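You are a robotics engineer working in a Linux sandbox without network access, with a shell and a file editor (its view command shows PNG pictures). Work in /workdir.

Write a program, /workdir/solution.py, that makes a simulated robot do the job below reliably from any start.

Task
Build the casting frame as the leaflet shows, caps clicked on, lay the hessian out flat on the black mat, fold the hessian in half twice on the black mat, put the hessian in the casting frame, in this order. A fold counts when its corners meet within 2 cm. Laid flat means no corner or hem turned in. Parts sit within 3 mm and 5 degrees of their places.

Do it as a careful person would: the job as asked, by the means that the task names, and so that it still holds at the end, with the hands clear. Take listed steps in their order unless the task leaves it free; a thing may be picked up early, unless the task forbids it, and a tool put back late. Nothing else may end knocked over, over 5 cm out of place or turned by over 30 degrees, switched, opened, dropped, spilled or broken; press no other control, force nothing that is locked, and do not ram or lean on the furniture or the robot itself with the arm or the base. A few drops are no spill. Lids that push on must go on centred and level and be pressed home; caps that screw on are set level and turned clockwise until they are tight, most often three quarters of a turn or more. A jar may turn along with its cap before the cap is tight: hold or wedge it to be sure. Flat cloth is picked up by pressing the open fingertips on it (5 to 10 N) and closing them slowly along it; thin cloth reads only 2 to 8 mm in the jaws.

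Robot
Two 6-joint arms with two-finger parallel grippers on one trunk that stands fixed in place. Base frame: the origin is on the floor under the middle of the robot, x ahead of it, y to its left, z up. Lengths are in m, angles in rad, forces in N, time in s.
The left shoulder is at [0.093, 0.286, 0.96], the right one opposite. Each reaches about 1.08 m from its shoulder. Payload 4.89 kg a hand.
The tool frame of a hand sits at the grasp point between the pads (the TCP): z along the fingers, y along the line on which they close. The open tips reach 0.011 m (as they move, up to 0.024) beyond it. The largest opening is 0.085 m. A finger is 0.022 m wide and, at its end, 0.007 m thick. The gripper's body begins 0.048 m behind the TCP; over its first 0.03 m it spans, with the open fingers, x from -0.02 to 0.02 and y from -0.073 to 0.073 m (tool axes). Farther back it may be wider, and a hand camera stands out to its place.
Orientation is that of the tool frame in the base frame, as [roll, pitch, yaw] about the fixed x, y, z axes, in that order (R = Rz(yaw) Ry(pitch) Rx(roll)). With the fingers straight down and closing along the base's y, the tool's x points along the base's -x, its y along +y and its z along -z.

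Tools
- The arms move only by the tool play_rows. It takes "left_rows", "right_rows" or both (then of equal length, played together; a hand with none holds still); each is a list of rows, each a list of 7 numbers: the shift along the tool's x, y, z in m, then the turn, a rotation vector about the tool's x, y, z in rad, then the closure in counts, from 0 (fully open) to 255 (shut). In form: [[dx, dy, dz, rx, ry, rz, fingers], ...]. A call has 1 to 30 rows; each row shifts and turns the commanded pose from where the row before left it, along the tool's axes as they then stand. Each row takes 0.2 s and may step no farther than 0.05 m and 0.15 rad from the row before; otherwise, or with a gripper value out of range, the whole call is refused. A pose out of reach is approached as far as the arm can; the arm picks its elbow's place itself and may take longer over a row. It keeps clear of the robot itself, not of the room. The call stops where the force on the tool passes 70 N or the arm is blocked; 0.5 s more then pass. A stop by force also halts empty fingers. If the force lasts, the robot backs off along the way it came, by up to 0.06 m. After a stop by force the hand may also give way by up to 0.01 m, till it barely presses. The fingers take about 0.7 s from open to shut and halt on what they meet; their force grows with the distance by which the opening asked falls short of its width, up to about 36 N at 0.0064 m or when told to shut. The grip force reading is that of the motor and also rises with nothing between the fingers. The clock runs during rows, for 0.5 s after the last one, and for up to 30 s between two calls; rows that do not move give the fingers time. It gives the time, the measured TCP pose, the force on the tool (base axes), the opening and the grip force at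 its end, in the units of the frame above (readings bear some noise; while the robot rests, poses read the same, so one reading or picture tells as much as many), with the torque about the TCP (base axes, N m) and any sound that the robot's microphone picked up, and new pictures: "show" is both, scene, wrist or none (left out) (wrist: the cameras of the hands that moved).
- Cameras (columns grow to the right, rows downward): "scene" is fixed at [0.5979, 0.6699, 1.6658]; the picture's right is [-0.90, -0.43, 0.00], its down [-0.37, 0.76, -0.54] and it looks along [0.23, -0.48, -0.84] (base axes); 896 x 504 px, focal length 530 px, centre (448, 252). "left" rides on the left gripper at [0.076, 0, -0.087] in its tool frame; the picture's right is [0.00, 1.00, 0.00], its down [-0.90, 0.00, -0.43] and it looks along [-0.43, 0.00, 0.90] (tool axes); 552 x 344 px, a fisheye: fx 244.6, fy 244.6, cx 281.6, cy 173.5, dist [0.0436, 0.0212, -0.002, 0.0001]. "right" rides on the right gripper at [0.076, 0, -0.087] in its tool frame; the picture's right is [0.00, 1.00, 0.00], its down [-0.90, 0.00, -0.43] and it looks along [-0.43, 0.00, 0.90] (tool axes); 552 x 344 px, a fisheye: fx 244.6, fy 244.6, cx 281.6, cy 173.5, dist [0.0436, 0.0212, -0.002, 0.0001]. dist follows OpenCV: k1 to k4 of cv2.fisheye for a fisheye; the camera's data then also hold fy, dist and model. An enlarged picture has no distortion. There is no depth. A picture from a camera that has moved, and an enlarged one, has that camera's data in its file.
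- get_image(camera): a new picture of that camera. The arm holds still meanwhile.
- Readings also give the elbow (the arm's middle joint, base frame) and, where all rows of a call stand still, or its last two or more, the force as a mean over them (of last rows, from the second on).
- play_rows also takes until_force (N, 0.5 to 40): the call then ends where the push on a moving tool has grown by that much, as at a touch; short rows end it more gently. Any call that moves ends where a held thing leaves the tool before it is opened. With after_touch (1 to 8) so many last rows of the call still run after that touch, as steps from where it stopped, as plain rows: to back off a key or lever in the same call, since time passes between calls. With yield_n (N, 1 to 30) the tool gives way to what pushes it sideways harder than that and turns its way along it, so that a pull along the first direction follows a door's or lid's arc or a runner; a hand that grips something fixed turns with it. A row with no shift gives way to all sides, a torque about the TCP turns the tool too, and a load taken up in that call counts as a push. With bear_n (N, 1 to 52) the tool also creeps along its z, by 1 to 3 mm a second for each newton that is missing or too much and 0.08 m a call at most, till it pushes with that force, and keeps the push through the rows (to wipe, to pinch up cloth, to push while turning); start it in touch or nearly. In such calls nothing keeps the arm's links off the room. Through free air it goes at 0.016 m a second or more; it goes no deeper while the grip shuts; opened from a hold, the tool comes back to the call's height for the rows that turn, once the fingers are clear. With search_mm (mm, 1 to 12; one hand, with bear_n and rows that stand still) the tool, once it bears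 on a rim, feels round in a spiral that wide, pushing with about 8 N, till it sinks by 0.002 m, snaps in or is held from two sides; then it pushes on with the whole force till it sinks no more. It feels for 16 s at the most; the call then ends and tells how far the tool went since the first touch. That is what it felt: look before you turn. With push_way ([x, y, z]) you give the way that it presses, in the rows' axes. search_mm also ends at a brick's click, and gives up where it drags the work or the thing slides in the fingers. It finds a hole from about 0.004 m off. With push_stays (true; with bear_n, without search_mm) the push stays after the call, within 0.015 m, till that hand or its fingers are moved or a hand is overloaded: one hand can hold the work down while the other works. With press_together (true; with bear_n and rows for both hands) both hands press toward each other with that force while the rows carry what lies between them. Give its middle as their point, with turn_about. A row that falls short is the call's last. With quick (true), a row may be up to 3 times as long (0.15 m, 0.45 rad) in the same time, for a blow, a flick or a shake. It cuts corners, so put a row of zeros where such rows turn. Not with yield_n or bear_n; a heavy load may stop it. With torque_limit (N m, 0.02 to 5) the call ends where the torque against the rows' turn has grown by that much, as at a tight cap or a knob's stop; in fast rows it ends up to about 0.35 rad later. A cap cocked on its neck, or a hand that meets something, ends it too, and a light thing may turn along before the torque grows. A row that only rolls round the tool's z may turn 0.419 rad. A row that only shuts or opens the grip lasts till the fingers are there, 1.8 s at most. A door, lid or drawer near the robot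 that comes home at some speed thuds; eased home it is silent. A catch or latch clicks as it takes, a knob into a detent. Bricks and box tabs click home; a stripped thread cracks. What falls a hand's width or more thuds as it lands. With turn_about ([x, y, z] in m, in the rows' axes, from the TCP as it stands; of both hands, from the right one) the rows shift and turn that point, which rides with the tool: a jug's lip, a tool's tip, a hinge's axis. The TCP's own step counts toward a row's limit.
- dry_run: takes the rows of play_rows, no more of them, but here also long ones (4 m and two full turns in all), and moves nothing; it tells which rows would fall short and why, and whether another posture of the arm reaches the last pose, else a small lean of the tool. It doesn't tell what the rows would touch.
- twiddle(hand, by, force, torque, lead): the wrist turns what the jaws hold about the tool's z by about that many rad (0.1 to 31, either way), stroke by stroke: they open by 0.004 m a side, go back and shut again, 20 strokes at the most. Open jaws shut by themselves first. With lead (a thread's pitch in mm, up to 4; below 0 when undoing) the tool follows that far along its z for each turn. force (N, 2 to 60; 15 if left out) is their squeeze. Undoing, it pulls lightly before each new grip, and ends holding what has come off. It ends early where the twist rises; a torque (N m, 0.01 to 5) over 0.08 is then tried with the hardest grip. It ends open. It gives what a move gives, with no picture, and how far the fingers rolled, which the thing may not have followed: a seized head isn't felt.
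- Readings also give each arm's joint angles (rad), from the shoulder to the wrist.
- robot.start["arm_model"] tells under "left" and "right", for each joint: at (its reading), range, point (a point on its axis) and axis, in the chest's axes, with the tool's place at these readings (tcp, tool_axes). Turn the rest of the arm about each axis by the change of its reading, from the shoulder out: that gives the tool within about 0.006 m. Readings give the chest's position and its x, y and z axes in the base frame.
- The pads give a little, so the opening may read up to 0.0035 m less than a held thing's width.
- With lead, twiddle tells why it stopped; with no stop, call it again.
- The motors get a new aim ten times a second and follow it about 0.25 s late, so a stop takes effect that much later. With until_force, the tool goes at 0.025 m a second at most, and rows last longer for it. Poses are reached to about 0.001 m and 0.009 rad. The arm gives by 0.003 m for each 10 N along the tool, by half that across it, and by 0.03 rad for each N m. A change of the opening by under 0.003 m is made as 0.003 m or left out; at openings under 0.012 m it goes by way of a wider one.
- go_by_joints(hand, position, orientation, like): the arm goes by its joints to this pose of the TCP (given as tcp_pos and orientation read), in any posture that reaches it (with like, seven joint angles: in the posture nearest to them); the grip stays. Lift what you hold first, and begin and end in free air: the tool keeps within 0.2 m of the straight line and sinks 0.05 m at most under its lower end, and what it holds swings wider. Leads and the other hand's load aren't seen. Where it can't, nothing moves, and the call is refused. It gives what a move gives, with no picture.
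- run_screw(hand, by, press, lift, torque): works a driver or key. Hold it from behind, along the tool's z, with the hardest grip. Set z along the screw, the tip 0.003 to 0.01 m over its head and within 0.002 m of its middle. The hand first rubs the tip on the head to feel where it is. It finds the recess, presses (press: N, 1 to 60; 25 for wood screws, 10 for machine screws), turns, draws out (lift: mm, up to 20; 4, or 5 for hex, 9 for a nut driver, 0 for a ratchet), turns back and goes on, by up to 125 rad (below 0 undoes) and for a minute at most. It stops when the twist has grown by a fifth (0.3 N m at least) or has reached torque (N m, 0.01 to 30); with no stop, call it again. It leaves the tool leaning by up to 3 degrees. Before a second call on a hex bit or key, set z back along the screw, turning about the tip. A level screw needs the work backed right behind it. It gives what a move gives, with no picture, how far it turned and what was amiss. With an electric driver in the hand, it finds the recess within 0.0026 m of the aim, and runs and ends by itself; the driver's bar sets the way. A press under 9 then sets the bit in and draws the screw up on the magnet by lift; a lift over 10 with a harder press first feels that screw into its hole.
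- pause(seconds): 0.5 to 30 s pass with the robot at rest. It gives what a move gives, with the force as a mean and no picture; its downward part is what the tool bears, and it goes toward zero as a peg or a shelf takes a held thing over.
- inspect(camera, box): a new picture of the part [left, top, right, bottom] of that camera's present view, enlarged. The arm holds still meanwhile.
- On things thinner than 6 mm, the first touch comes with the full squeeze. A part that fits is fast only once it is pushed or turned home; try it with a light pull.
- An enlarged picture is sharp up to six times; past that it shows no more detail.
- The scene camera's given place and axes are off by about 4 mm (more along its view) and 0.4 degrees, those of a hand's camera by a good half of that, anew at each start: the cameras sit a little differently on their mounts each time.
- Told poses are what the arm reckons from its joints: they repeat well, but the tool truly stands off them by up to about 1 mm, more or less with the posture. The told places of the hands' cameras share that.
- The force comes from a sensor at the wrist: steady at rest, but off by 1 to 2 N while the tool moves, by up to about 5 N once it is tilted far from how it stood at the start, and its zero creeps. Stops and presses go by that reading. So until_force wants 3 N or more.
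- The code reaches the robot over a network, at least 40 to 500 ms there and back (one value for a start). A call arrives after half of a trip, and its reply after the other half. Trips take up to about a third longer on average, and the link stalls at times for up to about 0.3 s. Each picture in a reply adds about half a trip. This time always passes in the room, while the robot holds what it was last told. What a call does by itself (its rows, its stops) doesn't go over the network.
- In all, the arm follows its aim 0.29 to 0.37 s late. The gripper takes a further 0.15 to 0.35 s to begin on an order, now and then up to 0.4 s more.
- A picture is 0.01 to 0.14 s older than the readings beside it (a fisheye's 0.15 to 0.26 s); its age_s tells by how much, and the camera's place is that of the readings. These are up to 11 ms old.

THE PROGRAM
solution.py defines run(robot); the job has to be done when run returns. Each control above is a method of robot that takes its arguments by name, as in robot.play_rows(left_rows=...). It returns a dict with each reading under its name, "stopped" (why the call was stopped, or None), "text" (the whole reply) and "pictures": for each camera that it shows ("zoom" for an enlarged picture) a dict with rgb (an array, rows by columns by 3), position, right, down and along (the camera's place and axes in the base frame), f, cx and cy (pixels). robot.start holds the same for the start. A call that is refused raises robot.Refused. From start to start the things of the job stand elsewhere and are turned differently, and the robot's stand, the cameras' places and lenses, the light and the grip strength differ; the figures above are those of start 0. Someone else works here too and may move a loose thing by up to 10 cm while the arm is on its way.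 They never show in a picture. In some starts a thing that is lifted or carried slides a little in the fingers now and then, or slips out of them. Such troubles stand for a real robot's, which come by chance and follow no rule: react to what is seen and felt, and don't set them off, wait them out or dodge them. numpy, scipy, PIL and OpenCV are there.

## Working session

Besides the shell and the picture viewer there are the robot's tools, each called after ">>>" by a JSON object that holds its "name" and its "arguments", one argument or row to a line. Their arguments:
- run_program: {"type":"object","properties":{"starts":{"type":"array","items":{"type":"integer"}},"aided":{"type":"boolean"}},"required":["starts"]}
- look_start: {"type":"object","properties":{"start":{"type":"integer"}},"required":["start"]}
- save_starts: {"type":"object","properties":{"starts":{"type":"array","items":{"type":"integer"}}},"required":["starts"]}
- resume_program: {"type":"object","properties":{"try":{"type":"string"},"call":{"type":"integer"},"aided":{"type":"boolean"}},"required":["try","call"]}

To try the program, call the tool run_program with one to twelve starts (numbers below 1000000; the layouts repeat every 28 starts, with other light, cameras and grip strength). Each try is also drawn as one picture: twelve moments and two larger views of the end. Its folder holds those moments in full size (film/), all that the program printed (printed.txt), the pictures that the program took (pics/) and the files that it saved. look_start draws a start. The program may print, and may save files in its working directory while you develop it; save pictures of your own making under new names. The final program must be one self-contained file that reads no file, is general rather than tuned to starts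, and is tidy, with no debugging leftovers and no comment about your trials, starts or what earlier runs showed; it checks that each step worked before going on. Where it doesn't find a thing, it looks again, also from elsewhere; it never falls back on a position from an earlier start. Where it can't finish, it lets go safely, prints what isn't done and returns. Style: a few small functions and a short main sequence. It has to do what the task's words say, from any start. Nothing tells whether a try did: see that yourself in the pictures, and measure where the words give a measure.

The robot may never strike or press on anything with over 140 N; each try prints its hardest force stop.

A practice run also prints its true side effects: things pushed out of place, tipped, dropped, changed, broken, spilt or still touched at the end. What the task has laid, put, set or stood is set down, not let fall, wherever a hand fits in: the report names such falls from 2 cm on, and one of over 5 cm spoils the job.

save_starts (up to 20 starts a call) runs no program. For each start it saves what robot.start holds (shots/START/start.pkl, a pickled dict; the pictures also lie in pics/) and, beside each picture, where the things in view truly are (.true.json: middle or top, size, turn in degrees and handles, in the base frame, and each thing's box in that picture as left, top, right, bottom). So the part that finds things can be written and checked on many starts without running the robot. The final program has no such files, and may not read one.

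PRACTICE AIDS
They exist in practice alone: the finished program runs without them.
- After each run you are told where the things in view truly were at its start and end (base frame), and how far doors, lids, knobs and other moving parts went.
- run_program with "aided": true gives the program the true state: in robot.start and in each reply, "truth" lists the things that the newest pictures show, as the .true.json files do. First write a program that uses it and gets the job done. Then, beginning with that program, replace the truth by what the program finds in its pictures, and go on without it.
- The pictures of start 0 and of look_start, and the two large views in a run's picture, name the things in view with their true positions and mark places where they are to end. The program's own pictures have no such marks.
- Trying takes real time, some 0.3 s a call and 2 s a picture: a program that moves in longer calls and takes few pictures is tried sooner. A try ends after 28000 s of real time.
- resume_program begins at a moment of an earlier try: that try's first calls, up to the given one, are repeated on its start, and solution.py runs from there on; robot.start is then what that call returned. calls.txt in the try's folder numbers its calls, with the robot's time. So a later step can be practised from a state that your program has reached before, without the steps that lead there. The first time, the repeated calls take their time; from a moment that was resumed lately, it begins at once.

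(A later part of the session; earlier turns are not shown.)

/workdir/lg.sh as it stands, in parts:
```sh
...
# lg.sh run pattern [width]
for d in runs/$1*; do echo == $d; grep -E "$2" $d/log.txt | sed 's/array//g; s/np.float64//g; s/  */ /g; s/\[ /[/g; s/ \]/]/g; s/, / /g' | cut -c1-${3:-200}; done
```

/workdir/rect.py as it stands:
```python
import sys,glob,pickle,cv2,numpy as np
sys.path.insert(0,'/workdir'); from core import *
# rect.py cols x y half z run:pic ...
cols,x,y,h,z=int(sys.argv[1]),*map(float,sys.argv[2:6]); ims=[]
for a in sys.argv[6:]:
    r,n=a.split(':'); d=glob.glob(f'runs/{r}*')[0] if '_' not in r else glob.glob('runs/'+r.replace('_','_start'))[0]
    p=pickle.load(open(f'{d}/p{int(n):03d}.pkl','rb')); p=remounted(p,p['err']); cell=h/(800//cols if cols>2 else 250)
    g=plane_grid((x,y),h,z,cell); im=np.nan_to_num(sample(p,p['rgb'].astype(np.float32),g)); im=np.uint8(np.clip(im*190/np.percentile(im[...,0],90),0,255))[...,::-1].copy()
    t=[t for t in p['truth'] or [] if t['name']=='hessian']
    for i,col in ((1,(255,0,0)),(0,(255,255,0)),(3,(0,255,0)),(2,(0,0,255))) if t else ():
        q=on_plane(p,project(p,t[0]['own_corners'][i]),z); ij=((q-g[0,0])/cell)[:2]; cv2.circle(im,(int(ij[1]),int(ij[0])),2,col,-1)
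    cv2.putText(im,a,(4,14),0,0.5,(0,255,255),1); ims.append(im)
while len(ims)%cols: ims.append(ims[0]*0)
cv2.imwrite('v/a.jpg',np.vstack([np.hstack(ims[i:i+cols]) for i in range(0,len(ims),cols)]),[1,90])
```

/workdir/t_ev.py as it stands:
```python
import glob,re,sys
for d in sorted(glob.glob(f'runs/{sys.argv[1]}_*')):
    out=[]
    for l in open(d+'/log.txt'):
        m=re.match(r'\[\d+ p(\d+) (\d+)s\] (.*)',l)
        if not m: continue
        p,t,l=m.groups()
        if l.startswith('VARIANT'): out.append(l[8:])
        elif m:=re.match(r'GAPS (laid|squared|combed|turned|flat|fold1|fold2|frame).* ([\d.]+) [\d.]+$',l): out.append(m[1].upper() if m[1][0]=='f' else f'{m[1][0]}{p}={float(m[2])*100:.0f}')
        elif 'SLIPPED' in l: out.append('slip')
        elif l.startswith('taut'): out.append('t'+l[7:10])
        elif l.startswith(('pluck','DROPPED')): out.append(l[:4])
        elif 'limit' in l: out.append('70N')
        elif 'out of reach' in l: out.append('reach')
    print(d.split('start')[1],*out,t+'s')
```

>>> {"name": "run_program", "arguments": {
  "starts": [100,101,102,103,104,105,106,107,108,109,110,111],
  "aided": true
}}

```text
start 100: the program ran to its end; ended at 481 s after 183 calls; force stops 0; side effects: none; picture: runs/143_start100/film.png
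truly, at the start (base frame, m): long fence middle [0.928, 0.333, 0.758], turned -89.0 degrees; short fence middle [0.991, 0.029, 0.758], turned -89.0 degrees; long fence middle [1.004, 0.333, 0.758], turned -87.0 degrees; short fence middle [1.029, 0.067, 0.758], turned -91.0 degrees; pin cap middle [0.641, 0.483, 0.749], turned 8.0 degrees; pin cap middle [0.718, 0.5, 0.749], turned 37.0 degrees; pin cap middle [0.794, 0.508, 0.749], turned -12.0 degrees; pin cap middle [0.749, 0.458, 0.749], turned 3.0 degrees; hessian middle [0.782, -0.016, 0.759], its own corners [[0.764, 0.093, 0.743], [0.796, -0.004, 0.743], [0.867, -0.114, 0.743], [0.679, -0.031, 0.743]], 35% lying open; black mat top [0.785, -0.015, 0.742], turned -90.0 degrees; casting frame top [0.77, 0.305, 0.761], turned -90.0 degrees; red peg middle [0.79, -0.26, 0.748], turned -95.0 degrees; yellow peg middle [0.85, -0.26, 0.748], turned -86.0 degrees
truly, at the end (base frame, m): long fence middle [0.928, 0.333, 0.758], turned -89.0 degrees; short fence middle [0.991, 0.029, 0.758], turned -89.0 degrees; long fence middle [1.004, 0.333, 0.758], turned -87.0 degrees; short fence middle [1.029, 0.067, 0.758], turned -91.0 degrees; pin cap middle [0.641, 0.483, 0.749], turned 8.0 degrees; pin cap middle [0.718, 0.5, 0.749], turned 37.0 degrees; pin cap middle [0.794, 0.508, 0.749], turned -12.0 degrees; pin cap middle [0.749, 0.458, 0.749], turned 3.0 degrees; hessian middle [0.871, -0.048, 0.752], its own corners [[0.903, -0.206, 0.755], [0.803, -0.011, 0.753], [0.797, 0.088, 0.76], [0.839, -0.019, 0.743]], 35% lying open; black mat top [0.785, -0.015, 0.742], turned -90.0 degrees; casting frame top [0.77, 0.305, 0.761], turned -90.0 degrees; red peg middle [0.79, -0.26, 0.748], turned -95.0 degrees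; yellow peg middle [0.85, -0.26, 0.748], turned -86.0 degrees; grey t-shirt middle [0.894, -0.53, 0.742], its own corners (two of the hem, then the upper outer ends) [[0.634, -0.712, 0.742], [0.634, -0.348, 0.743], [1.021, -0.255, 0.743], [1.021, -0.805, 0.743]], the middle of its top edge [1.118, -0.53, 0.742], 100% lying open
Not done: lay out and fold the hessian and put it in the frame (dev: time).

start 101: the program ran to its end; ended at 425 s after 168 calls; force stops 0; side effects: none; picture: runs/143_start101/film.png
truly, at the start (base frame, m): long fence middle [0.949, 0.314, 0.758], turned -84.0 degrees; short fence middle [0.975, 0.011, 0.758], turned -89.0 degrees; long fence middle [1.011, 0.283, 0.758], turned -86.0 degrees; short fence middle [1.015, 0.007, 0.758], turned -91.0 degrees; pin cap middle [0.715, 0.455, 0.749], turned 14.0 degrees; pin cap middle [0.709, 0.494, 0.749], turned -10.0 degrees; pin cap middle [0.794, 0.461, 0.749], turned 19.0 degrees; pin cap middle [0.879, 0.46, 0.749], turned 15.0 degrees; hessian middle [0.782, -0.016, 0.759], its own corners [[0.764, 0.093, 0.743], [0.796, -0.004, 0.743], [0.867, -0.114, 0.743], [0.679, -0.031, 0.743]], 35% lying open; black mat top [0.785, -0.015, 0.742], turned -90.0 degrees; casting frame top [0.77, 0.305, 0.761], turned -90.0 degrees; red peg middle [0.79, -0.26, 0.748], turned -95.0 degrees
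truly, at the end (base frame, m): long fence middle [0.949, 0.314, 0.758], turned -84.0 degrees; short fence middle [0.975, 0.011, 0.758], turned -89.0 degrees; long fence middle [1.011, 0.283, 0.758], turned -86.0 degrees; short fence middle [1.015, 0.007, 0.758], turned -91.0 degrees; pin cap middle [0.715, 0.455, 0.749], turned 14.0 degrees; pin cap middle [0.709, 0.494, 0.749], turned -10.0 degrees; pin cap middle [0.794, 0.461, 0.749], turned 19.0 degrees; pin cap middle [0.879, 0.46, 0.749], turned 15.0 degrees; hessian middle [0.776, -0.037, 0.744], its own corners [[0.656, 0.054, 0.743], [0.903, 0.1, 0.743], [0.905, -0.168, 0.75], [0.658, -0.17, 0.743]], 95% lying open; black mat top [0.785, -0.015, 0.742], turned -90.0 degrees; casting frame top [0.77, 0.305, 0.761], turned -90.0 degrees; red peg middle [0.79, -0.26, 0.748], turned -95.0 degrees; yellow peg middle [0.85, -0.26, 0.748], turned -86.0 degrees; grey t-shirt middle [0.894, -0.53, 0.742], its own corners (two of the hem, then the upper outer ends) [[0.634, -0.712, 0.742], [0.634, -0.348, 0.743], [1.021, -0.255, 0.743], [1.021, -0.805, 0.743]], the middle of its top edge [1.118, -0.53, 0.742], 100% lying open
Not done: lay out and fold the hessian and put it in the frame (dev: time).

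start 102: the program ran to its end; ended at 401 s after 168 calls; force stops 0; side effects: none; picture: runs/143_start102/film.png
truly, at the start (base frame, m): long fence middle [0.949, 0.306, 0.758], turned -91.0 degrees; short fence middle [0.989, 0.013, 0.758], turned -94.0 degrees; long fence middle [0.997, 0.288, 0.758], turned -88.0 degrees; short fence middle [1.03, 0.02, 0.758], turned -90.0 degrees; pin cap middle [0.652, 0.47, 0.749], turned -31.0 degrees; pin cap middle [0.696, 0.483, 0.749], turned 19.0 degrees; pin cap middle [0.737, 0.486, 0.749], turned 19.0 degrees; pin cap middle [0.904, 0.493, 0.749], turned 20.0 degrees; hessian middle [0.782, -0.016, 0.759], its own corners [[0.764, 0.093, 0.743], [0.796, -0.004, 0.743], [0.867, -0.114, 0.743], [0.679, -0.031, 0.743]], 35% lying open; black mat top [0.785, -0.015, 0.742], turned -90.0 degrees; casting frame top [0.77, 0.305, 0.761], turned -90.0 degrees; red peg middle [0.79, -0.26, 0.748], turned -95.0 degrees
truly, at the end (base frame, m): long fence middle [0.949, 0.306, 0.758], turned -91.0 degrees; short fence middle [0.989, 0.013, 0.758], turned -94.0 degrees; long fence middle [0.997, 0.288, 0.758], turned -88.0 degrees; short fence middle [1.03, 0.02, 0.758], turned -90.0 degrees; pin cap middle [0.652, 0.47, 0.749], turned -31.0 degrees; pin cap middle [0.696, 0.483, 0.749], turned 19.0 degrees; pin cap middle [0.737, 0.486, 0.749], turned 19.0 degrees; pin cap middle [0.904, 0.493, 0.749], turned 20.0 degrees; hessian middle [0.767, -0.026, 0.743], its own corners [[0.907, 0.098, 0.743], [0.902, -0.158, 0.743], [0.627, -0.147, 0.743], [0.63, 0.104, 0.743]], 99% lying open; black mat top [0.785, -0.015, 0.742], turned -90.0 degrees; casting frame top [0.77, 0.305, 0.761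], turned -90.0 degrees; red peg middle [0.79, -0.26, 0.748], turned -95.0 degrees; yellow peg middle [0.85, -0.26, 0.748], turned -86.0 degrees; grey t-shirt middle [0.894, -0.53, 0.742], its own corners (two of the hem, then the upper outer ends) [[0.634, -0.712, 0.742], [0.634, -0.348, 0.743], [1.021, -0.255, 0.743], [1.021, -0.805, 0.743]], the middle of its top edge [1.118, -0.53, 0.742], 100% lying open
Not done: lay out and fold the hessian and put it in the frame (dev: flat again).

start 103: the program ran to its end; ended at 502 s after 199 calls; force stops 0; side effects: none; picture: runs/143_start103/film.png
truly, at the start (base frame, m): long fence middle [0.94, 0.294, 0.758], turned -90.0 degrees; short fence middle [0.98, 0.031, 0.758], turned -89.0 degrees; long fence middle [1.012, 0.315, 0.758], turned -87.0 degrees; short fence middle [1.023, 0.041, 0.758], turned -91.0 degrees; pin cap middle [0.8, 0.502, 0.749], turned 1.0 degrees; pin cap middle [0.718, 0.467, 0.749], turned 28.0 degrees; pin cap middle [0.817, 0.454, 0.749], turned -4.0 degrees; pin cap middle [0.769, 0.462, 0.749], turned 18.0 degrees; hessian middle [0.782, -0.016, 0.759], its own corners [[0.764, 0.093, 0.743], [0.796, -0.004, 0.743], [0.867, -0.114, 0.743], [0.679, -0.031, 0.743]], 35% lying open; black mat top [0.785, -0.015, 0.742], turned -90.0 degrees; casting frame top [0.77, 0.305, 0.761], turned -90.0 degrees; red peg middle [0.79, -0.26, 0.748], turned -95.0 degrees
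truly, at the end (base frame, m): long fence middle [0.94, 0.294, 0.758], turned -90.0 degrees; short fence middle [0.98, 0.031, 0.758], turned -89.0 degrees; long fence middle [1.012, 0.315, 0.758], turned -87.0 degrees; short fence middle [1.023, 0.041, 0.758], turned -91.0 degrees; pin cap middle [0.8, 0.502, 0.749], turned 1.0 degrees; pin cap middle [0.718, 0.467, 0.749], turned 28.0 degrees; pin cap middle [0.817, 0.454, 0.749], turned -4.0 degrees; pin cap middle [0.769, 0.462, 0.749], turned 18.0 degrees; hessian middle [0.755, -0.032, 0.748], its own corners [[0.912, 0.02, 0.747], [0.811, -0.198, 0.743], [0.596, -0.026, 0.753], [0.679, 0.056, 0.743]], 74% lying open; black mat top [0.785, -0.015, 0.742], turned -90.0 degrees; casting frame top [0.77, 0.305, 0.761], turned -90.0 degrees; red peg middle [0.79, -0.26, 0.748], turned -95.0 degrees; yellow peg middle [0.85, -0.26, 0.748], turned -86.0 degrees; grey t-shirt middle [0.894, -0.53, 0.742], its own corners (two of the hem, then the upper outer ends) [[0.634, -0.712, 0.742], [0.634, -0.348, 0.743], [1.021, -0.255, 0.743], [1.021, -0.805, 0.743]], the middle of its top edge [1.118, -0.53, 0.742], 100% lying open
Not done: lay out and fold the hessian and put it in the frame (dev: time).

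start 104: the program ran to its end; ended at 463 s after 197 calls; force stops 0; side effects: none; picture: runs/143_start104/film.png
truly, at the start (base frame, m): long fence middle [0.943, 0.307, 0.758], turned -85.0 degrees; short fence middle [0.982, 0.033, 0.758], turned -92.0 degrees; long fence middle [1.016, 0.297, 0.758], turned -94.0 degrees; short fence middle [1.03, 0.02, 0.758], turned -90.0 degrees; pin cap middle [0.726, 0.473, 0.749], turned -5.0 degrees; pin cap middle [0.664, 0.466, 0.749], turned -34.0 degrees; pin cap middle [0.803, 0.48, 0.749], turned -33.0 degrees; pin cap middle [0.958, 0.467, 0.749], turned -16.0 degrees; hessian middle [0.782, -0.016, 0.759], its own corners [[0.764, 0.093, 0.743], [0.796, -0.004, 0.743], [0.867, -0.114, 0.743], [0.679, -0.031, 0.743]], 35% lying open; black mat top [0.785, -0.015, 0.742], turned -90.0 degrees; casting frame top [0.77, 0.305, 0.761], turned -90.0 degrees; red peg middle [0.79, -0.26, 0.748], turned -95.0 degrees; yellow peg middle [0.85, -0.26, 0.748], turned -86.0 degrees
truly, at the end (base frame, m): long fence middle [0.943, 0.307, 0.758], turned -85.0 degrees; short fence middle [0.982, 0.033, 0.758], turned -92.0 degrees; long fence middle [1.016, 0.297, 0.758], turned -94.0 degrees; short fence middle [1.03, 0.02, 0.758], turned -90.0 degrees; pin cap middle [0.726, 0.473, 0.749], turned -5.0 degrees; pin cap middle [0.664, 0.466, 0.749], turned -34.0 degrees; pin cap middle [0.803, 0.48, 0.749], turned -33.0 degrees; pin cap middle [0.958, 0.467, 0.749], turned -16.0 degrees; hessian middle [0.767, -0.034, 0.744], its own corners [[0.897, -0.171, 0.745], [0.64, -0.173, 0.743], [0.639, 0.1, 0.748], [0.893, 0.104, 0.743]], 100% lying open; black mat top [0.785, -0.015, 0.742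], turned -90.0 degrees; casting frame top [0.77, 0.305, 0.761], turned -90.0 degrees; red peg middle [0.79, -0.26, 0.748], turned -95.0 degrees; yellow peg middle [0.85, -0.26, 0.748], turned -86.0 degrees; grey t-shirt middle [0.894, -0.53, 0.742], its own corners (two of the hem, then the upper outer ends) [[0.634, -0.712, 0.742], [0.634, -0.348, 0.743], [1.021, -0.255, 0.743], [1.021, -0.805, 0.743]], the middle of its top edge [1.118, -0.53, 0.742], 100% lying open
Not done: lay out and fold the hessian and put it in the frame (dev: time).

start 105: the program ran to its end; ended at 374 s after 161 calls; force stops 0; side effects: none; picture: runs/143_start105/film.png
truly, at the start (base frame, m): long fence middle [0.946, 0.31, 0.758], turned -91.0 degrees; short fence middle [0.978, 0.024, 0.758], turned -88.0 degrees; long fence middle [1.039, 0.287, 0.758], turned -100.0 degrees; short fence middle [1.049, 0.033, 0.758], turned -98.0 degrees; pin cap middle [0.649, 0.495, 0.749], turned 20.0 degrees; pin cap middle [0.707, 0.483, 0.749], turned 19.0 degrees; pin cap middle [0.924, 0.462, 0.749], turned -29.0 degrees; pin cap middle [0.762, 0.505, 0.749], turned 15.0 degrees; hessian middle [0.782, -0.016, 0.759], its own corners [[0.764, 0.093, 0.743], [0.796, -0.004, 0.743], [0.867, -0.114, 0.743], [0.679, -0.031, 0.743]], 35% lying open; black mat top [0.785, -0.015, 0.742], turned -90.0 degrees; casting frame top [0.77, 0.305, 0.761], turned -90.0 degrees; red peg middle [0.79, -0.26, 0.748], turned -95.0 degrees; yellow peg middle [0.85, -0.26, 0.748], turned -86.0 degrees
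truly, at the end (base frame, m): long fence middle [0.946, 0.31, 0.758], turned -91.0 degrees; short fence middle [0.978, 0.024, 0.758], turned -88.0 degrees; long fence middle [1.039, 0.287, 0.758], turned -100.0 degrees; short fence middle [1.049, 0.033, 0.758], turned -98.0 degrees; pin cap middle [0.649, 0.495, 0.749], turned 20.0 degrees; pin cap middle [0.707, 0.483, 0.749], turned 19.0 degrees; pin cap middle [0.924, 0.462, 0.749], turned -29.0 degrees; pin cap middle [0.762, 0.505, 0.749], turned 15.0 degrees; hessian middle [0.767, -0.03, 0.743], its own corners [[0.639, 0.109, 0.743], [0.896, 0.107, 0.743], [0.895, -0.168, 0.745], [0.64, -0.169, 0.745]], 99% lying open; black mat top [0.785, -0.015, 0.742], turned -90.0 degrees; casting frame top [0.77, 0.305, 0.761], turned -90.0 degrees; red peg middle [0.79, -0.26, 0.748], turned -95.0 degrees; yellow peg middle [0.85, -0.26, 0.748], turned -86.0 degrees; grey t-shirt middle [0.894, -0.53, 0.742], its own corners (two of the hem, then the upper outer ends) [[0.634, -0.712, 0.742], [0.634, -0.348, 0.743], [1.021, -0.255, 0.743], [1.021, -0.805, 0.743]], the middle of its top edge [1.118, -0.53, 0.742], 100% lying open
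Not done: lay out and fold the hessian and put it in the frame (dev: flat again).

start 106: the program ran to its end; ended at 364 s after 154 calls; force stops 0; side effects: none; picture: runs/143_start106/film.png
truly, at the start (base frame, m): long fence middle [0.945, 0.285, 0.759], turned -90.0 degrees; short fence middle [0.98, 0.02, 0.758], turned -90.0 degrees; long fence middle [0.994, 0.323, 0.758], turned -95.0 degrees; short fence middle [1.017, 0.07, 0.758], turned -91.0 degrees; pin cap middle [0.737, 0.504, 0.749], turned -19.0 degrees; pin cap middle [0.796, 0.505, 0.749], turned -7.0 degrees; pin cap middle [0.924, 0.448, 0.749], turned 22.0 degrees; pin cap middle [0.876, 0.487, 0.749], turned 9.0 degrees; hessian middle [0.782, -0.016, 0.759], its own corners [[0.764, 0.093, 0.743], [0.796, -0.004, 0.743], [0.867, -0.114, 0.743], [0.679, -0.031, 0.743]], 35% lying open; black mat top [0.785, -0.015, 0.742], turned -90.0 degrees; casting frame top [0.77, 0.305, 0.761], turned -90.0 degrees; red peg middle [0.79, -0.26, 0.748], turned -95.0 degrees
truly, at the end (base frame, m): long fence middle [0.945, 0.286, 0.759], turned -90.0 degrees; short fence middle [0.98, 0.02, 0.758], turned -90.0 degrees; long fence middle [0.994, 0.323, 0.758], turned -95.0 degrees; short fence middle [1.017, 0.07, 0.758], turned -91.0 degrees; pin cap middle [0.737, 0.504, 0.749], turned -19.0 degrees; pin cap middle [0.796, 0.505, 0.749], turned -7.0 degrees; pin cap middle [0.924, 0.448, 0.749], turned 22.0 degrees; pin cap middle [0.876, 0.487, 0.749], turned 9.0 degrees; hessian middle [0.768, -0.031, 0.743], its own corners [[0.633, 0.099, 0.743], [0.631, -0.152, 0.751], [0.904, -0.162, 0.743], [0.904, 0.088, 0.76]], 100% lying open; black mat top [0.785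, -0.015, 0.742], turned -90.0 degrees; casting frame top [0.77, 0.305, 0.761], turned -90.0 degrees; red peg middle [0.79, -0.26, 0.748], turned -95.0 degrees; yellow peg middle [0.85, -0.26, 0.748], turned -86.0 degrees; grey t-shirt middle [0.894, -0.53, 0.742], its own corners (two of the hem, then the upper outer ends) [[0.634, -0.712, 0.742], [0.634, -0.348, 0.743], [1.021, -0.255, 0.743], [1.021, -0.805, 0.743]], the middle of its top edge [1.118, -0.53, 0.742], 100% lying open
Not done: lay out and fold the hessian and put it in the frame (dev: flat again).

start 107: the program ran to its end; ended at 458 s after 176 calls; force stops 0; side effects: none; picture: runs/143_start107/film.png
truly, at the start (base frame, m): long fence middle [0.957, 0.294, 0.758], turned -91.0 degrees; short fence middle [0.988, 0.007, 0.758], turned -88.0 degrees; long fence middle [1.03, 0.302, 0.758], turned -77.0 degrees; short fence middle [1.043, 0.05, 0.758], turned -97.0 degrees; pin cap middle [0.669, 0.47, 0.749], turned 22.0 degrees; pin cap middle [0.761, 0.466, 0.749], turned 4.0 degrees; pin cap middle [0.848, 0.503, 0.749], turned -32.0 degrees; pin cap middle [0.844, 0.463, 0.749], turned -19.0 degrees; hessian middle [0.782, -0.016, 0.759], its own corners [[0.764, 0.093, 0.743], [0.796, -0.004, 0.743], [0.867, -0.114, 0.743], [0.679, -0.031, 0.743]], 35% lying open; black mat top [0.785, -0.015, 0.742], turned -90.0 degrees; casting frame top [0.77, 0.305, 0.761], turned -90.0 degrees; red peg middle [0.79, -0.26, 0.748], turned -95.0 degrees; yellow peg middle [0.85, -0.26, 0.748], turned -86.0 degrees
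truly, at the end (base frame, m): long fence middle [0.957, 0.294, 0.758], turned -91.0 degrees; short fence middle [0.988, 0.007, 0.758], turned -88.0 degrees; long fence middle [1.03, 0.302, 0.758], turned -77.0 degrees; short fence middle [1.043, 0.05, 0.758], turned -97.0 degrees; pin cap middle [0.669, 0.47, 0.749], turned 22.0 degrees; pin cap middle [0.761, 0.466, 0.749], turned 4.0 degrees; pin cap middle [0.848, 0.503, 0.749], turned -32.0 degrees; pin cap middle [0.844, 0.463, 0.749], turned -19.0 degrees; hessian middle [0.768, -0.035, 0.743], its own corners [[0.904, 0.091, 0.75], [0.907, -0.161, 0.743], [0.634, -0.162, 0.744], [0.63, 0.093, 0.743]], 100% lying open; black mat top [0.785, -0.015, 0.742], turned -90.0 degrees; casting frame top [0.77, 0.305, 0.761], turned -90.0 degrees; red peg middle [0.79, -0.26, 0.748], turned -95.0 degrees; yellow peg middle [0.85, -0.26, 0.748], turned -86.0 degrees; grey t-shirt middle [0.894, -0.53, 0.742], its own corners (two of the hem, then the upper outer ends) [[0.634, -0.712, 0.742], [0.634, -0.348, 0.743], [1.021, -0.255, 0.743], [1.021, -0.805, 0.743]], the middle of its top edge [1.118, -0.53, 0.742], 100% lying open
Not done: lay out and fold the hessian and put it in the frame (dev: flat again).

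start 108: the program ran to its end; ended at 414 s after 169 calls; force stops 0; side effects: none; picture: runs/143_start108/film.png
truly, at the start (base frame, m): long fence middle [0.955, 0.317, 0.758], turned -91.0 degrees; short fence middle [0.975, 0.02, 0.758], turned -88.0 degrees; long fence middle [1.025, 0.269, 0.758], turned -80.0 degrees; short fence middle [1.022, 0.012, 0.758], turned -91.0 degrees; pin cap middle [0.722, 0.496, 0.749], turned -29.0 degrees; pin cap middle [0.826, 0.505, 0.749], turned -25.0 degrees; pin cap middle [0.813, 0.452, 0.749], turned -10.0 degrees; pin cap middle [0.915, 0.48, 0.749], turned 24.0 degrees; hessian middle [0.782, -0.016, 0.759], its own corners [[0.764, 0.093, 0.743], [0.796, -0.004, 0.743], [0.867, -0.114, 0.743], [0.679, -0.031, 0.743]], 35% lying open; black mat top [0.785, -0.015, 0.742], turned -90.0 degrees; casting frame top [0.77, 0.305, 0.761], turned -90.0 degrees; red peg middle [0.79, -0.26, 0.748], turned -95.0 degrees; yellow peg middle [0.85, -0.26, 0.748], turned -86.0 degrees
truly, at the end (base frame, m): long fence middle [0.955, 0.317, 0.758], turned -91.0 degrees; short fence middle [0.975, 0.02, 0.758], turned -88.0 degrees; long fence middle [1.025, 0.269, 0.758], turned -80.0 degrees; short fence middle [1.022, 0.012, 0.758], turned -91.0 degrees; pin cap middle [0.722, 0.496, 0.749], turned -29.0 degrees; pin cap middle [0.826, 0.505, 0.749], turned -25.0 degrees; pin cap middle [0.813, 0.452, 0.749], turned -10.0 degrees; pin cap middle [0.915, 0.48, 0.749], turned 24.0 degrees; hessian middle [0.711, -0.086, 0.747], its own corners [[0.654, 0.087, 0.743], [0.647, -0.132, 0.743], [0.826, -0.235, 0.749], [0.645, -0.14, 0.752]], 51% lying open; black mat top [0.785, -0.015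, 0.742], turned -90.0 degrees; casting frame top [0.77, 0.305, 0.761], turned -90.0 degrees; red peg middle [0.79, -0.26, 0.748], turned -95.0 degrees; yellow peg middle [0.85, -0.26, 0.748], turned -86.0 degrees; grey t-shirt middle [0.894, -0.53, 0.742], its own corners (two of the hem, then the upper outer ends) [[0.634, -0.712, 0.742], [0.634, -0.348, 0.743], [1.021, -0.255, 0.743], [1.021, -0.805, 0.743]], the middle of its top edge [1.118, -0.53, 0.742], 100% lying open
Not done: lay out and fold the hessian and put it in the frame (dev: time).

start 109: the program ran to its end; ended at 289 s after 129 calls; force stops 0; side effects: none; picture: runs/143_start109/film.png
truly, at the start (base frame, m): long fence middle [0.945, 0.285, 0.759], turned -90.0 degrees; short fence middle [0.98, 0.02, 0.758], turned -90.0 degrees; long fence middle [1.0, 0.31, 0.758], turned -94.0 degrees; short fence middle [1.04, 0.059, 0.758], turned -89.0 degrees; pin cap middle [0.699, 0.458, 0.749], turned 6.0 degrees; pin cap middle [0.787, 0.507, 0.749], turned 14.0 degrees; pin cap middle [0.894, 0.469, 0.749], turned -1.0 degrees; pin cap middle [0.739, 0.452, 0.749], turned 21.0 degrees; hessian middle [0.782, -0.016, 0.759], its own corners [[0.764, 0.093, 0.743], [0.796, -0.004, 0.743], [0.867, -0.114, 0.743], [0.679, -0.031, 0.743]], 35% lying open; black mat top [0.785, -0.015, 0.742], turned -90.0 degrees; casting frame top [0.77, 0.305, 0.761], turned -90.0 degrees; red peg middle [0.79, -0.26, 0.748], turned -95.0 degrees; yellow peg middle [0.85, -0.26, 0.748], turned -86.0 degrees
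truly, at the end (base frame, m): long fence middle [0.945, 0.285, 0.759], turned -90.0 degrees; short fence middle [0.98, 0.02, 0.758], turned -90.0 degrees; long fence middle [1.0, 0.31, 0.758], turned -94.0 degrees; short fence middle [1.04, 0.059, 0.758], turned -89.0 degrees; pin cap middle [0.699, 0.458, 0.749], turned 6.0 degrees; pin cap middle [0.787, 0.507, 0.749], turned 14.0 degrees; pin cap middle [0.894, 0.469, 0.749], turned -1.0 degrees; pin cap middle [0.739, 0.452, 0.749], turned 21.0 degrees; hessian middle [0.766, -0.049, 0.743], its own corners [[0.894, -0.185, 0.744], [0.643, -0.19, 0.743], [0.635, 0.087, 0.743], [0.889, 0.086, 0.743]], 100% lying open; black mat top [0.785, -0.015, 0.742], turned -90.0 degrees; casting frame top [0.77, 0.305, 0.761], turned -90.0 degrees; red peg middle [0.79, -0.26, 0.748], turned -95.0 degrees; yellow peg middle [0.85, -0.26, 0.748], turned -86.0 degrees; grey t-shirt middle [0.894, -0.53, 0.742], its own corners (two of the hem, then the upper outer ends) [[0.634, -0.712, 0.742], [0.634, -0.348, 0.743], [1.021, -0.255, 0.743], [1.021, -0.805, 0.743]], the middle of its top edge [1.118, -0.53, 0.742], 100% lying open
Not done: lay out and fold the hessian and put it in the frame (dev: flat again).

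start 110: the program ran to its end; ended at 361 s after 157 calls; force stops 0; side effects: none; picture: runs/143_start110/film.png
truly, at the start (base frame, m): long fence middle [0.948, 0.29, 0.758], turned -86.0 degrees; short fence middle [0.983, 0.006, 0.758], turned -88.0 degrees; long fence middle [1.002, 0.281, 0.758], turned -93.0 degrees; short fence middle [1.03, 0.029, 0.758], turned -91.0 degrees; pin cap middle [0.705, 0.476, 0.749], turned 30.0 degrees; pin cap middle [0.643, 0.479, 0.749], turned 7.0 degrees; pin cap middle [0.82, 0.478, 0.749], turned 6.0 degrees; pin cap middle [0.952, 0.444, 0.749], turned 4.0 degrees; hessian middle [0.782, -0.016, 0.759], its own corners [[0.764, 0.093, 0.743], [0.796, -0.004, 0.743], [0.867, -0.114, 0.743], [0.679, -0.031, 0.743]], 35% lying open; black mat top [0.785, -0.015, 0.742], turned -90.0 degrees; casting frame top [0.77, 0.305, 0.761], turned -90.0 degrees; red peg middle [0.79, -0.26, 0.748], turned -95.0 degrees; yellow peg middle [0.85, -0.26, 0.748], turned -86.0 degrees
truly, at the end (base frame, m): long fence middle [0.948, 0.29, 0.758], turned -86.0 degrees; short fence middle [0.983, 0.006, 0.758], turned -88.0 degrees; long fence middle [1.002, 0.281, 0.758], turned -93.0 degrees; short fence middle [1.03, 0.029, 0.758], turned -91.0 degrees; pin cap middle [0.705, 0.476, 0.749], turned 30.0 degrees; pin cap middle [0.643, 0.479, 0.749], turned 7.0 degrees; pin cap middle [0.82, 0.478, 0.749], turned 6.0 degrees; pin cap middle [0.952, 0.444, 0.749], turned 4.0 degrees; hessian middle [0.767, -0.048, 0.743], its own corners [[0.89, -0.184, 0.754], [0.642, -0.189, 0.743], [0.64, 0.088, 0.743], [0.894, 0.086, 0.743]], 99% lying open; black mat top [0.785, -0.015, 0.742], turned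 -90.0 degrees; casting frame top [0.77, 0.305, 0.761], turned -90.0 degrees; red peg middle [0.79, -0.26, 0.748], turned -95.0 degrees; yellow peg middle [0.85, -0.26, 0.748], turned -86.0 degrees; grey t-shirt middle [0.894, -0.53, 0.742], its own corners (two of the hem, then the upper outer ends) [[0.634, -0.712, 0.742], [0.634, -0.348, 0.743], [1.021, -0.255, 0.743], [1.021, -0.805, 0.743]], the middle of its top edge [1.118, -0.53, 0.742], 100% lying open
Not done: lay out and fold the hessian and put it in the frame (dev: flat again).

start 111: the program ran to its end; ended at 538 s after 223 calls; force stops 1, the hardest at 80 N; side effects: none; picture: runs/143_start111/film.png
truly, at the start (base frame, m): long fence middle [0.953, 0.309, 0.758], turned -93.0 degrees; short fence middle [0.982, 0.039, 0.758], turned -93.0 degrees; long fence middle [1.01, 0.301, 0.758], turned -93.0 degrees; short fence middle [1.024, 0.028, 0.758], turned -89.0 degrees; pin cap middle [0.632, 0.473, 0.749], turned -5.0 degrees; pin cap middle [0.899, 0.448, 0.749], turned -22.0 degrees; pin cap middle [0.717, 0.505, 0.749], turned 28.0 degrees; pin cap middle [0.851, 0.457, 0.749], turned -29.0 degrees; hessian middle [0.782, -0.016, 0.759], its own corners [[0.764, 0.093, 0.743], [0.796, -0.004, 0.743], [0.867, -0.114, 0.743], [0.679, -0.031, 0.743]], 35% lying open; black mat top [0.785, -0.015, 0.742], turned -90.0 degrees; casting frame top [0.77, 0.305, 0.761], turned -90.0 degrees; red peg middle [0.79, -0.26, 0.748], turned -95.0 degrees
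truly, at the end (base frame, m): long fence middle [0.953, 0.309, 0.758], turned -93.0 degrees; short fence middle [0.982, 0.039, 0.758], turned -93.0 degrees; long fence middle [1.01, 0.301, 0.758], turned -93.0 degrees; short fence middle [1.024, 0.028, 0.758], turned -89.0 degrees; pin cap middle [0.632, 0.473, 0.749], turned -5.0 degrees; pin cap middle [0.899, 0.448, 0.749], turned -22.0 degrees; pin cap middle [0.717, 0.505, 0.749], turned 28.0 degrees; pin cap middle [0.851, 0.457, 0.749], turned -29.0 degrees; hessian middle [0.768, -0.068, 0.745], its own corners [[0.658, -0.213, 0.743], [0.619, 0.04, 0.743], [0.891, 0.061, 0.752], [0.884, -0.166, 0.752]], 89% lying open; black mat top [0.785, -0.015, 0.742], turned -90.0 degrees; casting frame top [0.77, 0.305, 0.761], turned -90.0 degrees; red peg middle [0.79, -0.26, 0.748], turned -95.0 degrees; yellow peg middle [0.85, -0.26, 0.748], turned -86.0 degrees; grey t-shirt middle [0.894, -0.53, 0.742], its own corners (two of the hem, then the upper outer ends) [[0.634, -0.712, 0.742], [0.634, -0.348, 0.743], [1.021, -0.255, 0.743], [1.021, -0.805, 0.743]], the middle of its top edge [1.118, -0.53, 0.742], 100% lying open
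Not done: lay out and fold the hessian and put it in the frame (dev: time).
```

```bash
cd /workdir && python3 t_ev.py 143
```

```text
100 fold_l:1:right l9=35 t206 l11=100 s13=100 FLAT DROP slip l17=23 slip l20=23 slip l23=28 t287 795s
101 spread:1:left l9=35 DROP slip l11=36 t191 l14=45 t298 l17=43 t196 l20=91 s22=91 851s
102 spread:2:right l9=35 t203 DROP slip l11=62 t200 l13=85 s14=85 c17=97 s18=97 t19=92 c22=99 s23=99 FLAT 753s
103 fold_l:1:left l9=35 t206 l11=100 s13=100 FLAT DROP slip l17=26 t208 l20=32 t203 l22=82 s23=83 c26=93 s27=95 902s
104 spread:2:right l9=35 t204 DROP slip l11=39 t168 l14=32 t273 l17=41 t245 l20=97 s24=99 c27=100 853s
105 turn l9=35 t203 l11=99 s13=100 c17=100 s19=100 t21=81 c24=100 s26=99 FLAT 659s
106 spread:2:left l9=35 t205 DROP slip l11=34 t294 l13=72 t207 l15=100 s16=99 c19=100 s20=100 FLAT 718s
107 spread:1:left l9=35 DROP slip l12=45 t269 l15=51 t206 l18=89 s20=95 c23=99 s25=100 FLAT 794s
108 spread:2:left l9=35 t209 DROP slip l11=40 t332 l14=41 t245 l16=53 t331 l19=43 t187 816s
109 spread:1:right l9=35 DROP slip l11=49 t247 l14=63 t222 l16=96 s20=100 FLAT 574s
110 spread:1:right l9=35 DROP slip l11=53 t234 l14=64 slip l17=63 t225 l19=99 s20=99 FLAT 722s
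111 turn l9=35 t196 l11=99 s13=99 c17=100 s19=100 t21=73 c25=82 s27=85 t29=82 70N c32=55 t205 925s
```

```bash
cd /workdir && python3 rect.py 5 0.755 -0.03 0.22 0.743 143_102:18 143_102:19 143_102:23 143_105:21 143_105:24 143_111:21 143_111:23 143_111:25 143_111:29 143_111:32 143_100:17 143_100:20 143_101:22 143_103:27 143_104:27; grep -B4 -A3 limit runs/143_start111/log.txt | grep -v oblong | cut -c1-260;  sed -n '/DROPPED/,$p' runs/143_start100/log.txt | grep -E 'pinch|\*|pairs' | sed -E 's/T\[[^]]*\]//g; s/F\[[^]]*\]//g; s/array\(//g; s/np.float64//g' | cut -c1-170
```

```text
[179 p31 755s] survey [ 0.6802 -0.0474] [([[0.559, -0.032, 0.716], [0.571, 0.045, 0.733], [0.789, 0.08, 0.746], [0.781, -0.175, 0.747]], 0.66, 0.787)]
[179 p31 755s] GAPS over 01:79 c [[559, -32, 716], [571, 45, 733], [789, 80, 746], [781, -175, 747]] 0.6600 0.7870
[180 p31 757s]    * {'stopped': 'stopped in row 15 (left hand): the arm was blocked (arm near the other arm); the commanded pose is now the measured one'}
[181 p31 759s] press L[ 0.6852 -0.0269  0.8278][-89.7  -0.    0.1] F[0.2, 0.2, -0.5] T[-0.06, 0.04, 0.02] w=0.0 R[ 0.6332 -0.1095  0.8289][90.2  0.4 -0.3] F[1.1, -0.2, 0.0] T[0.03, 0.16, 0.01] w=0.0
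[184 p31 798s]    * {'stopped': 'stopped in row 23 (left hand): the force on the tool passed its limit at 80 N (the readings are from after the stop) (hand on the other arm); the commanded pose is now the measured one'}
[184 p31 798s] drawn L[0.8583 0.0214 0.7709][-83.9  -7.3  -4.3] F[1.5, -0.1, -0.4] T[-0.02, 0.11, -0.01] w=0.0 R[ 0.8527 -0.0644  0.7741][96.3  7.4 -1.1] F[1.6, -0.1, 0.4] T[0.01, 0.27, -0.04] w=0.0
[190 p32 809s] survey [ 0.7752 -0.0157] [([[0.692, -0.114, 0.743], [0.655, -0.008, 0.744], [0.864, 0.106, 0.743], [0.878, -0.137, 0.746]], 0.55, 0.792)]
[190 p32 809s] GAPS combed  c [[692, -114, 743], [655, -8, 744], [864, 106, 743], [878, -137, 746]] 0.5500 0.7920
[96 p18 428s] pairs []
[102 p18 459s] pinch L[0.7358 0.0771 0.7705][-10.5   0.1  -0.1]   w=0.0
[109 p18 507s] pinch L[0.7346 0.0723 0.7705][-10.3   0.2   2. ]   w=0.0009
[116 p18 550s] pinch L[0.7351 0.0773 0.7703][-10.5   0.4  -0.3]   w=0.0
[129 p21 580s] pairs []
[135 p21 601s] pinch L[0.7368 0.0751 0.7704][-14.7   0.4  -0.3]   w=0.0
[142 p21 638s] pinch L[0.7353 0.0713 0.7706][-14.6   0.6   2.4]   w=0.0009
[149 p21 672s] pinch L[0.7364 0.0759 0.7711][-15.3   0.2  -0.3]   w=0.0015
[150 p21 683s]    * {'stopped': 'stopped in row 17 (left hand): the held thing left the tool; the commanded pose is now the measured one'}
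[159 p24 696s] pairs [([0.83, 0.13]), [ 0.72, -0.07]), (0.12)), ([0.83, 0.13]), [ 0.75, -0.05]), (0.17)), ([0.83, 0.13]), [0.66, 0.02]), (0.2))]
[165 p24 722s] pinch R[ 0.7146 -0.0358  0.7694][ 7.3 -0.4  2.1]   w=0.0024
[170 p24 763s] pinch L[0.8498 0.0883 0.7697][25.5 -0.2  0.1]   w=0.0072
```

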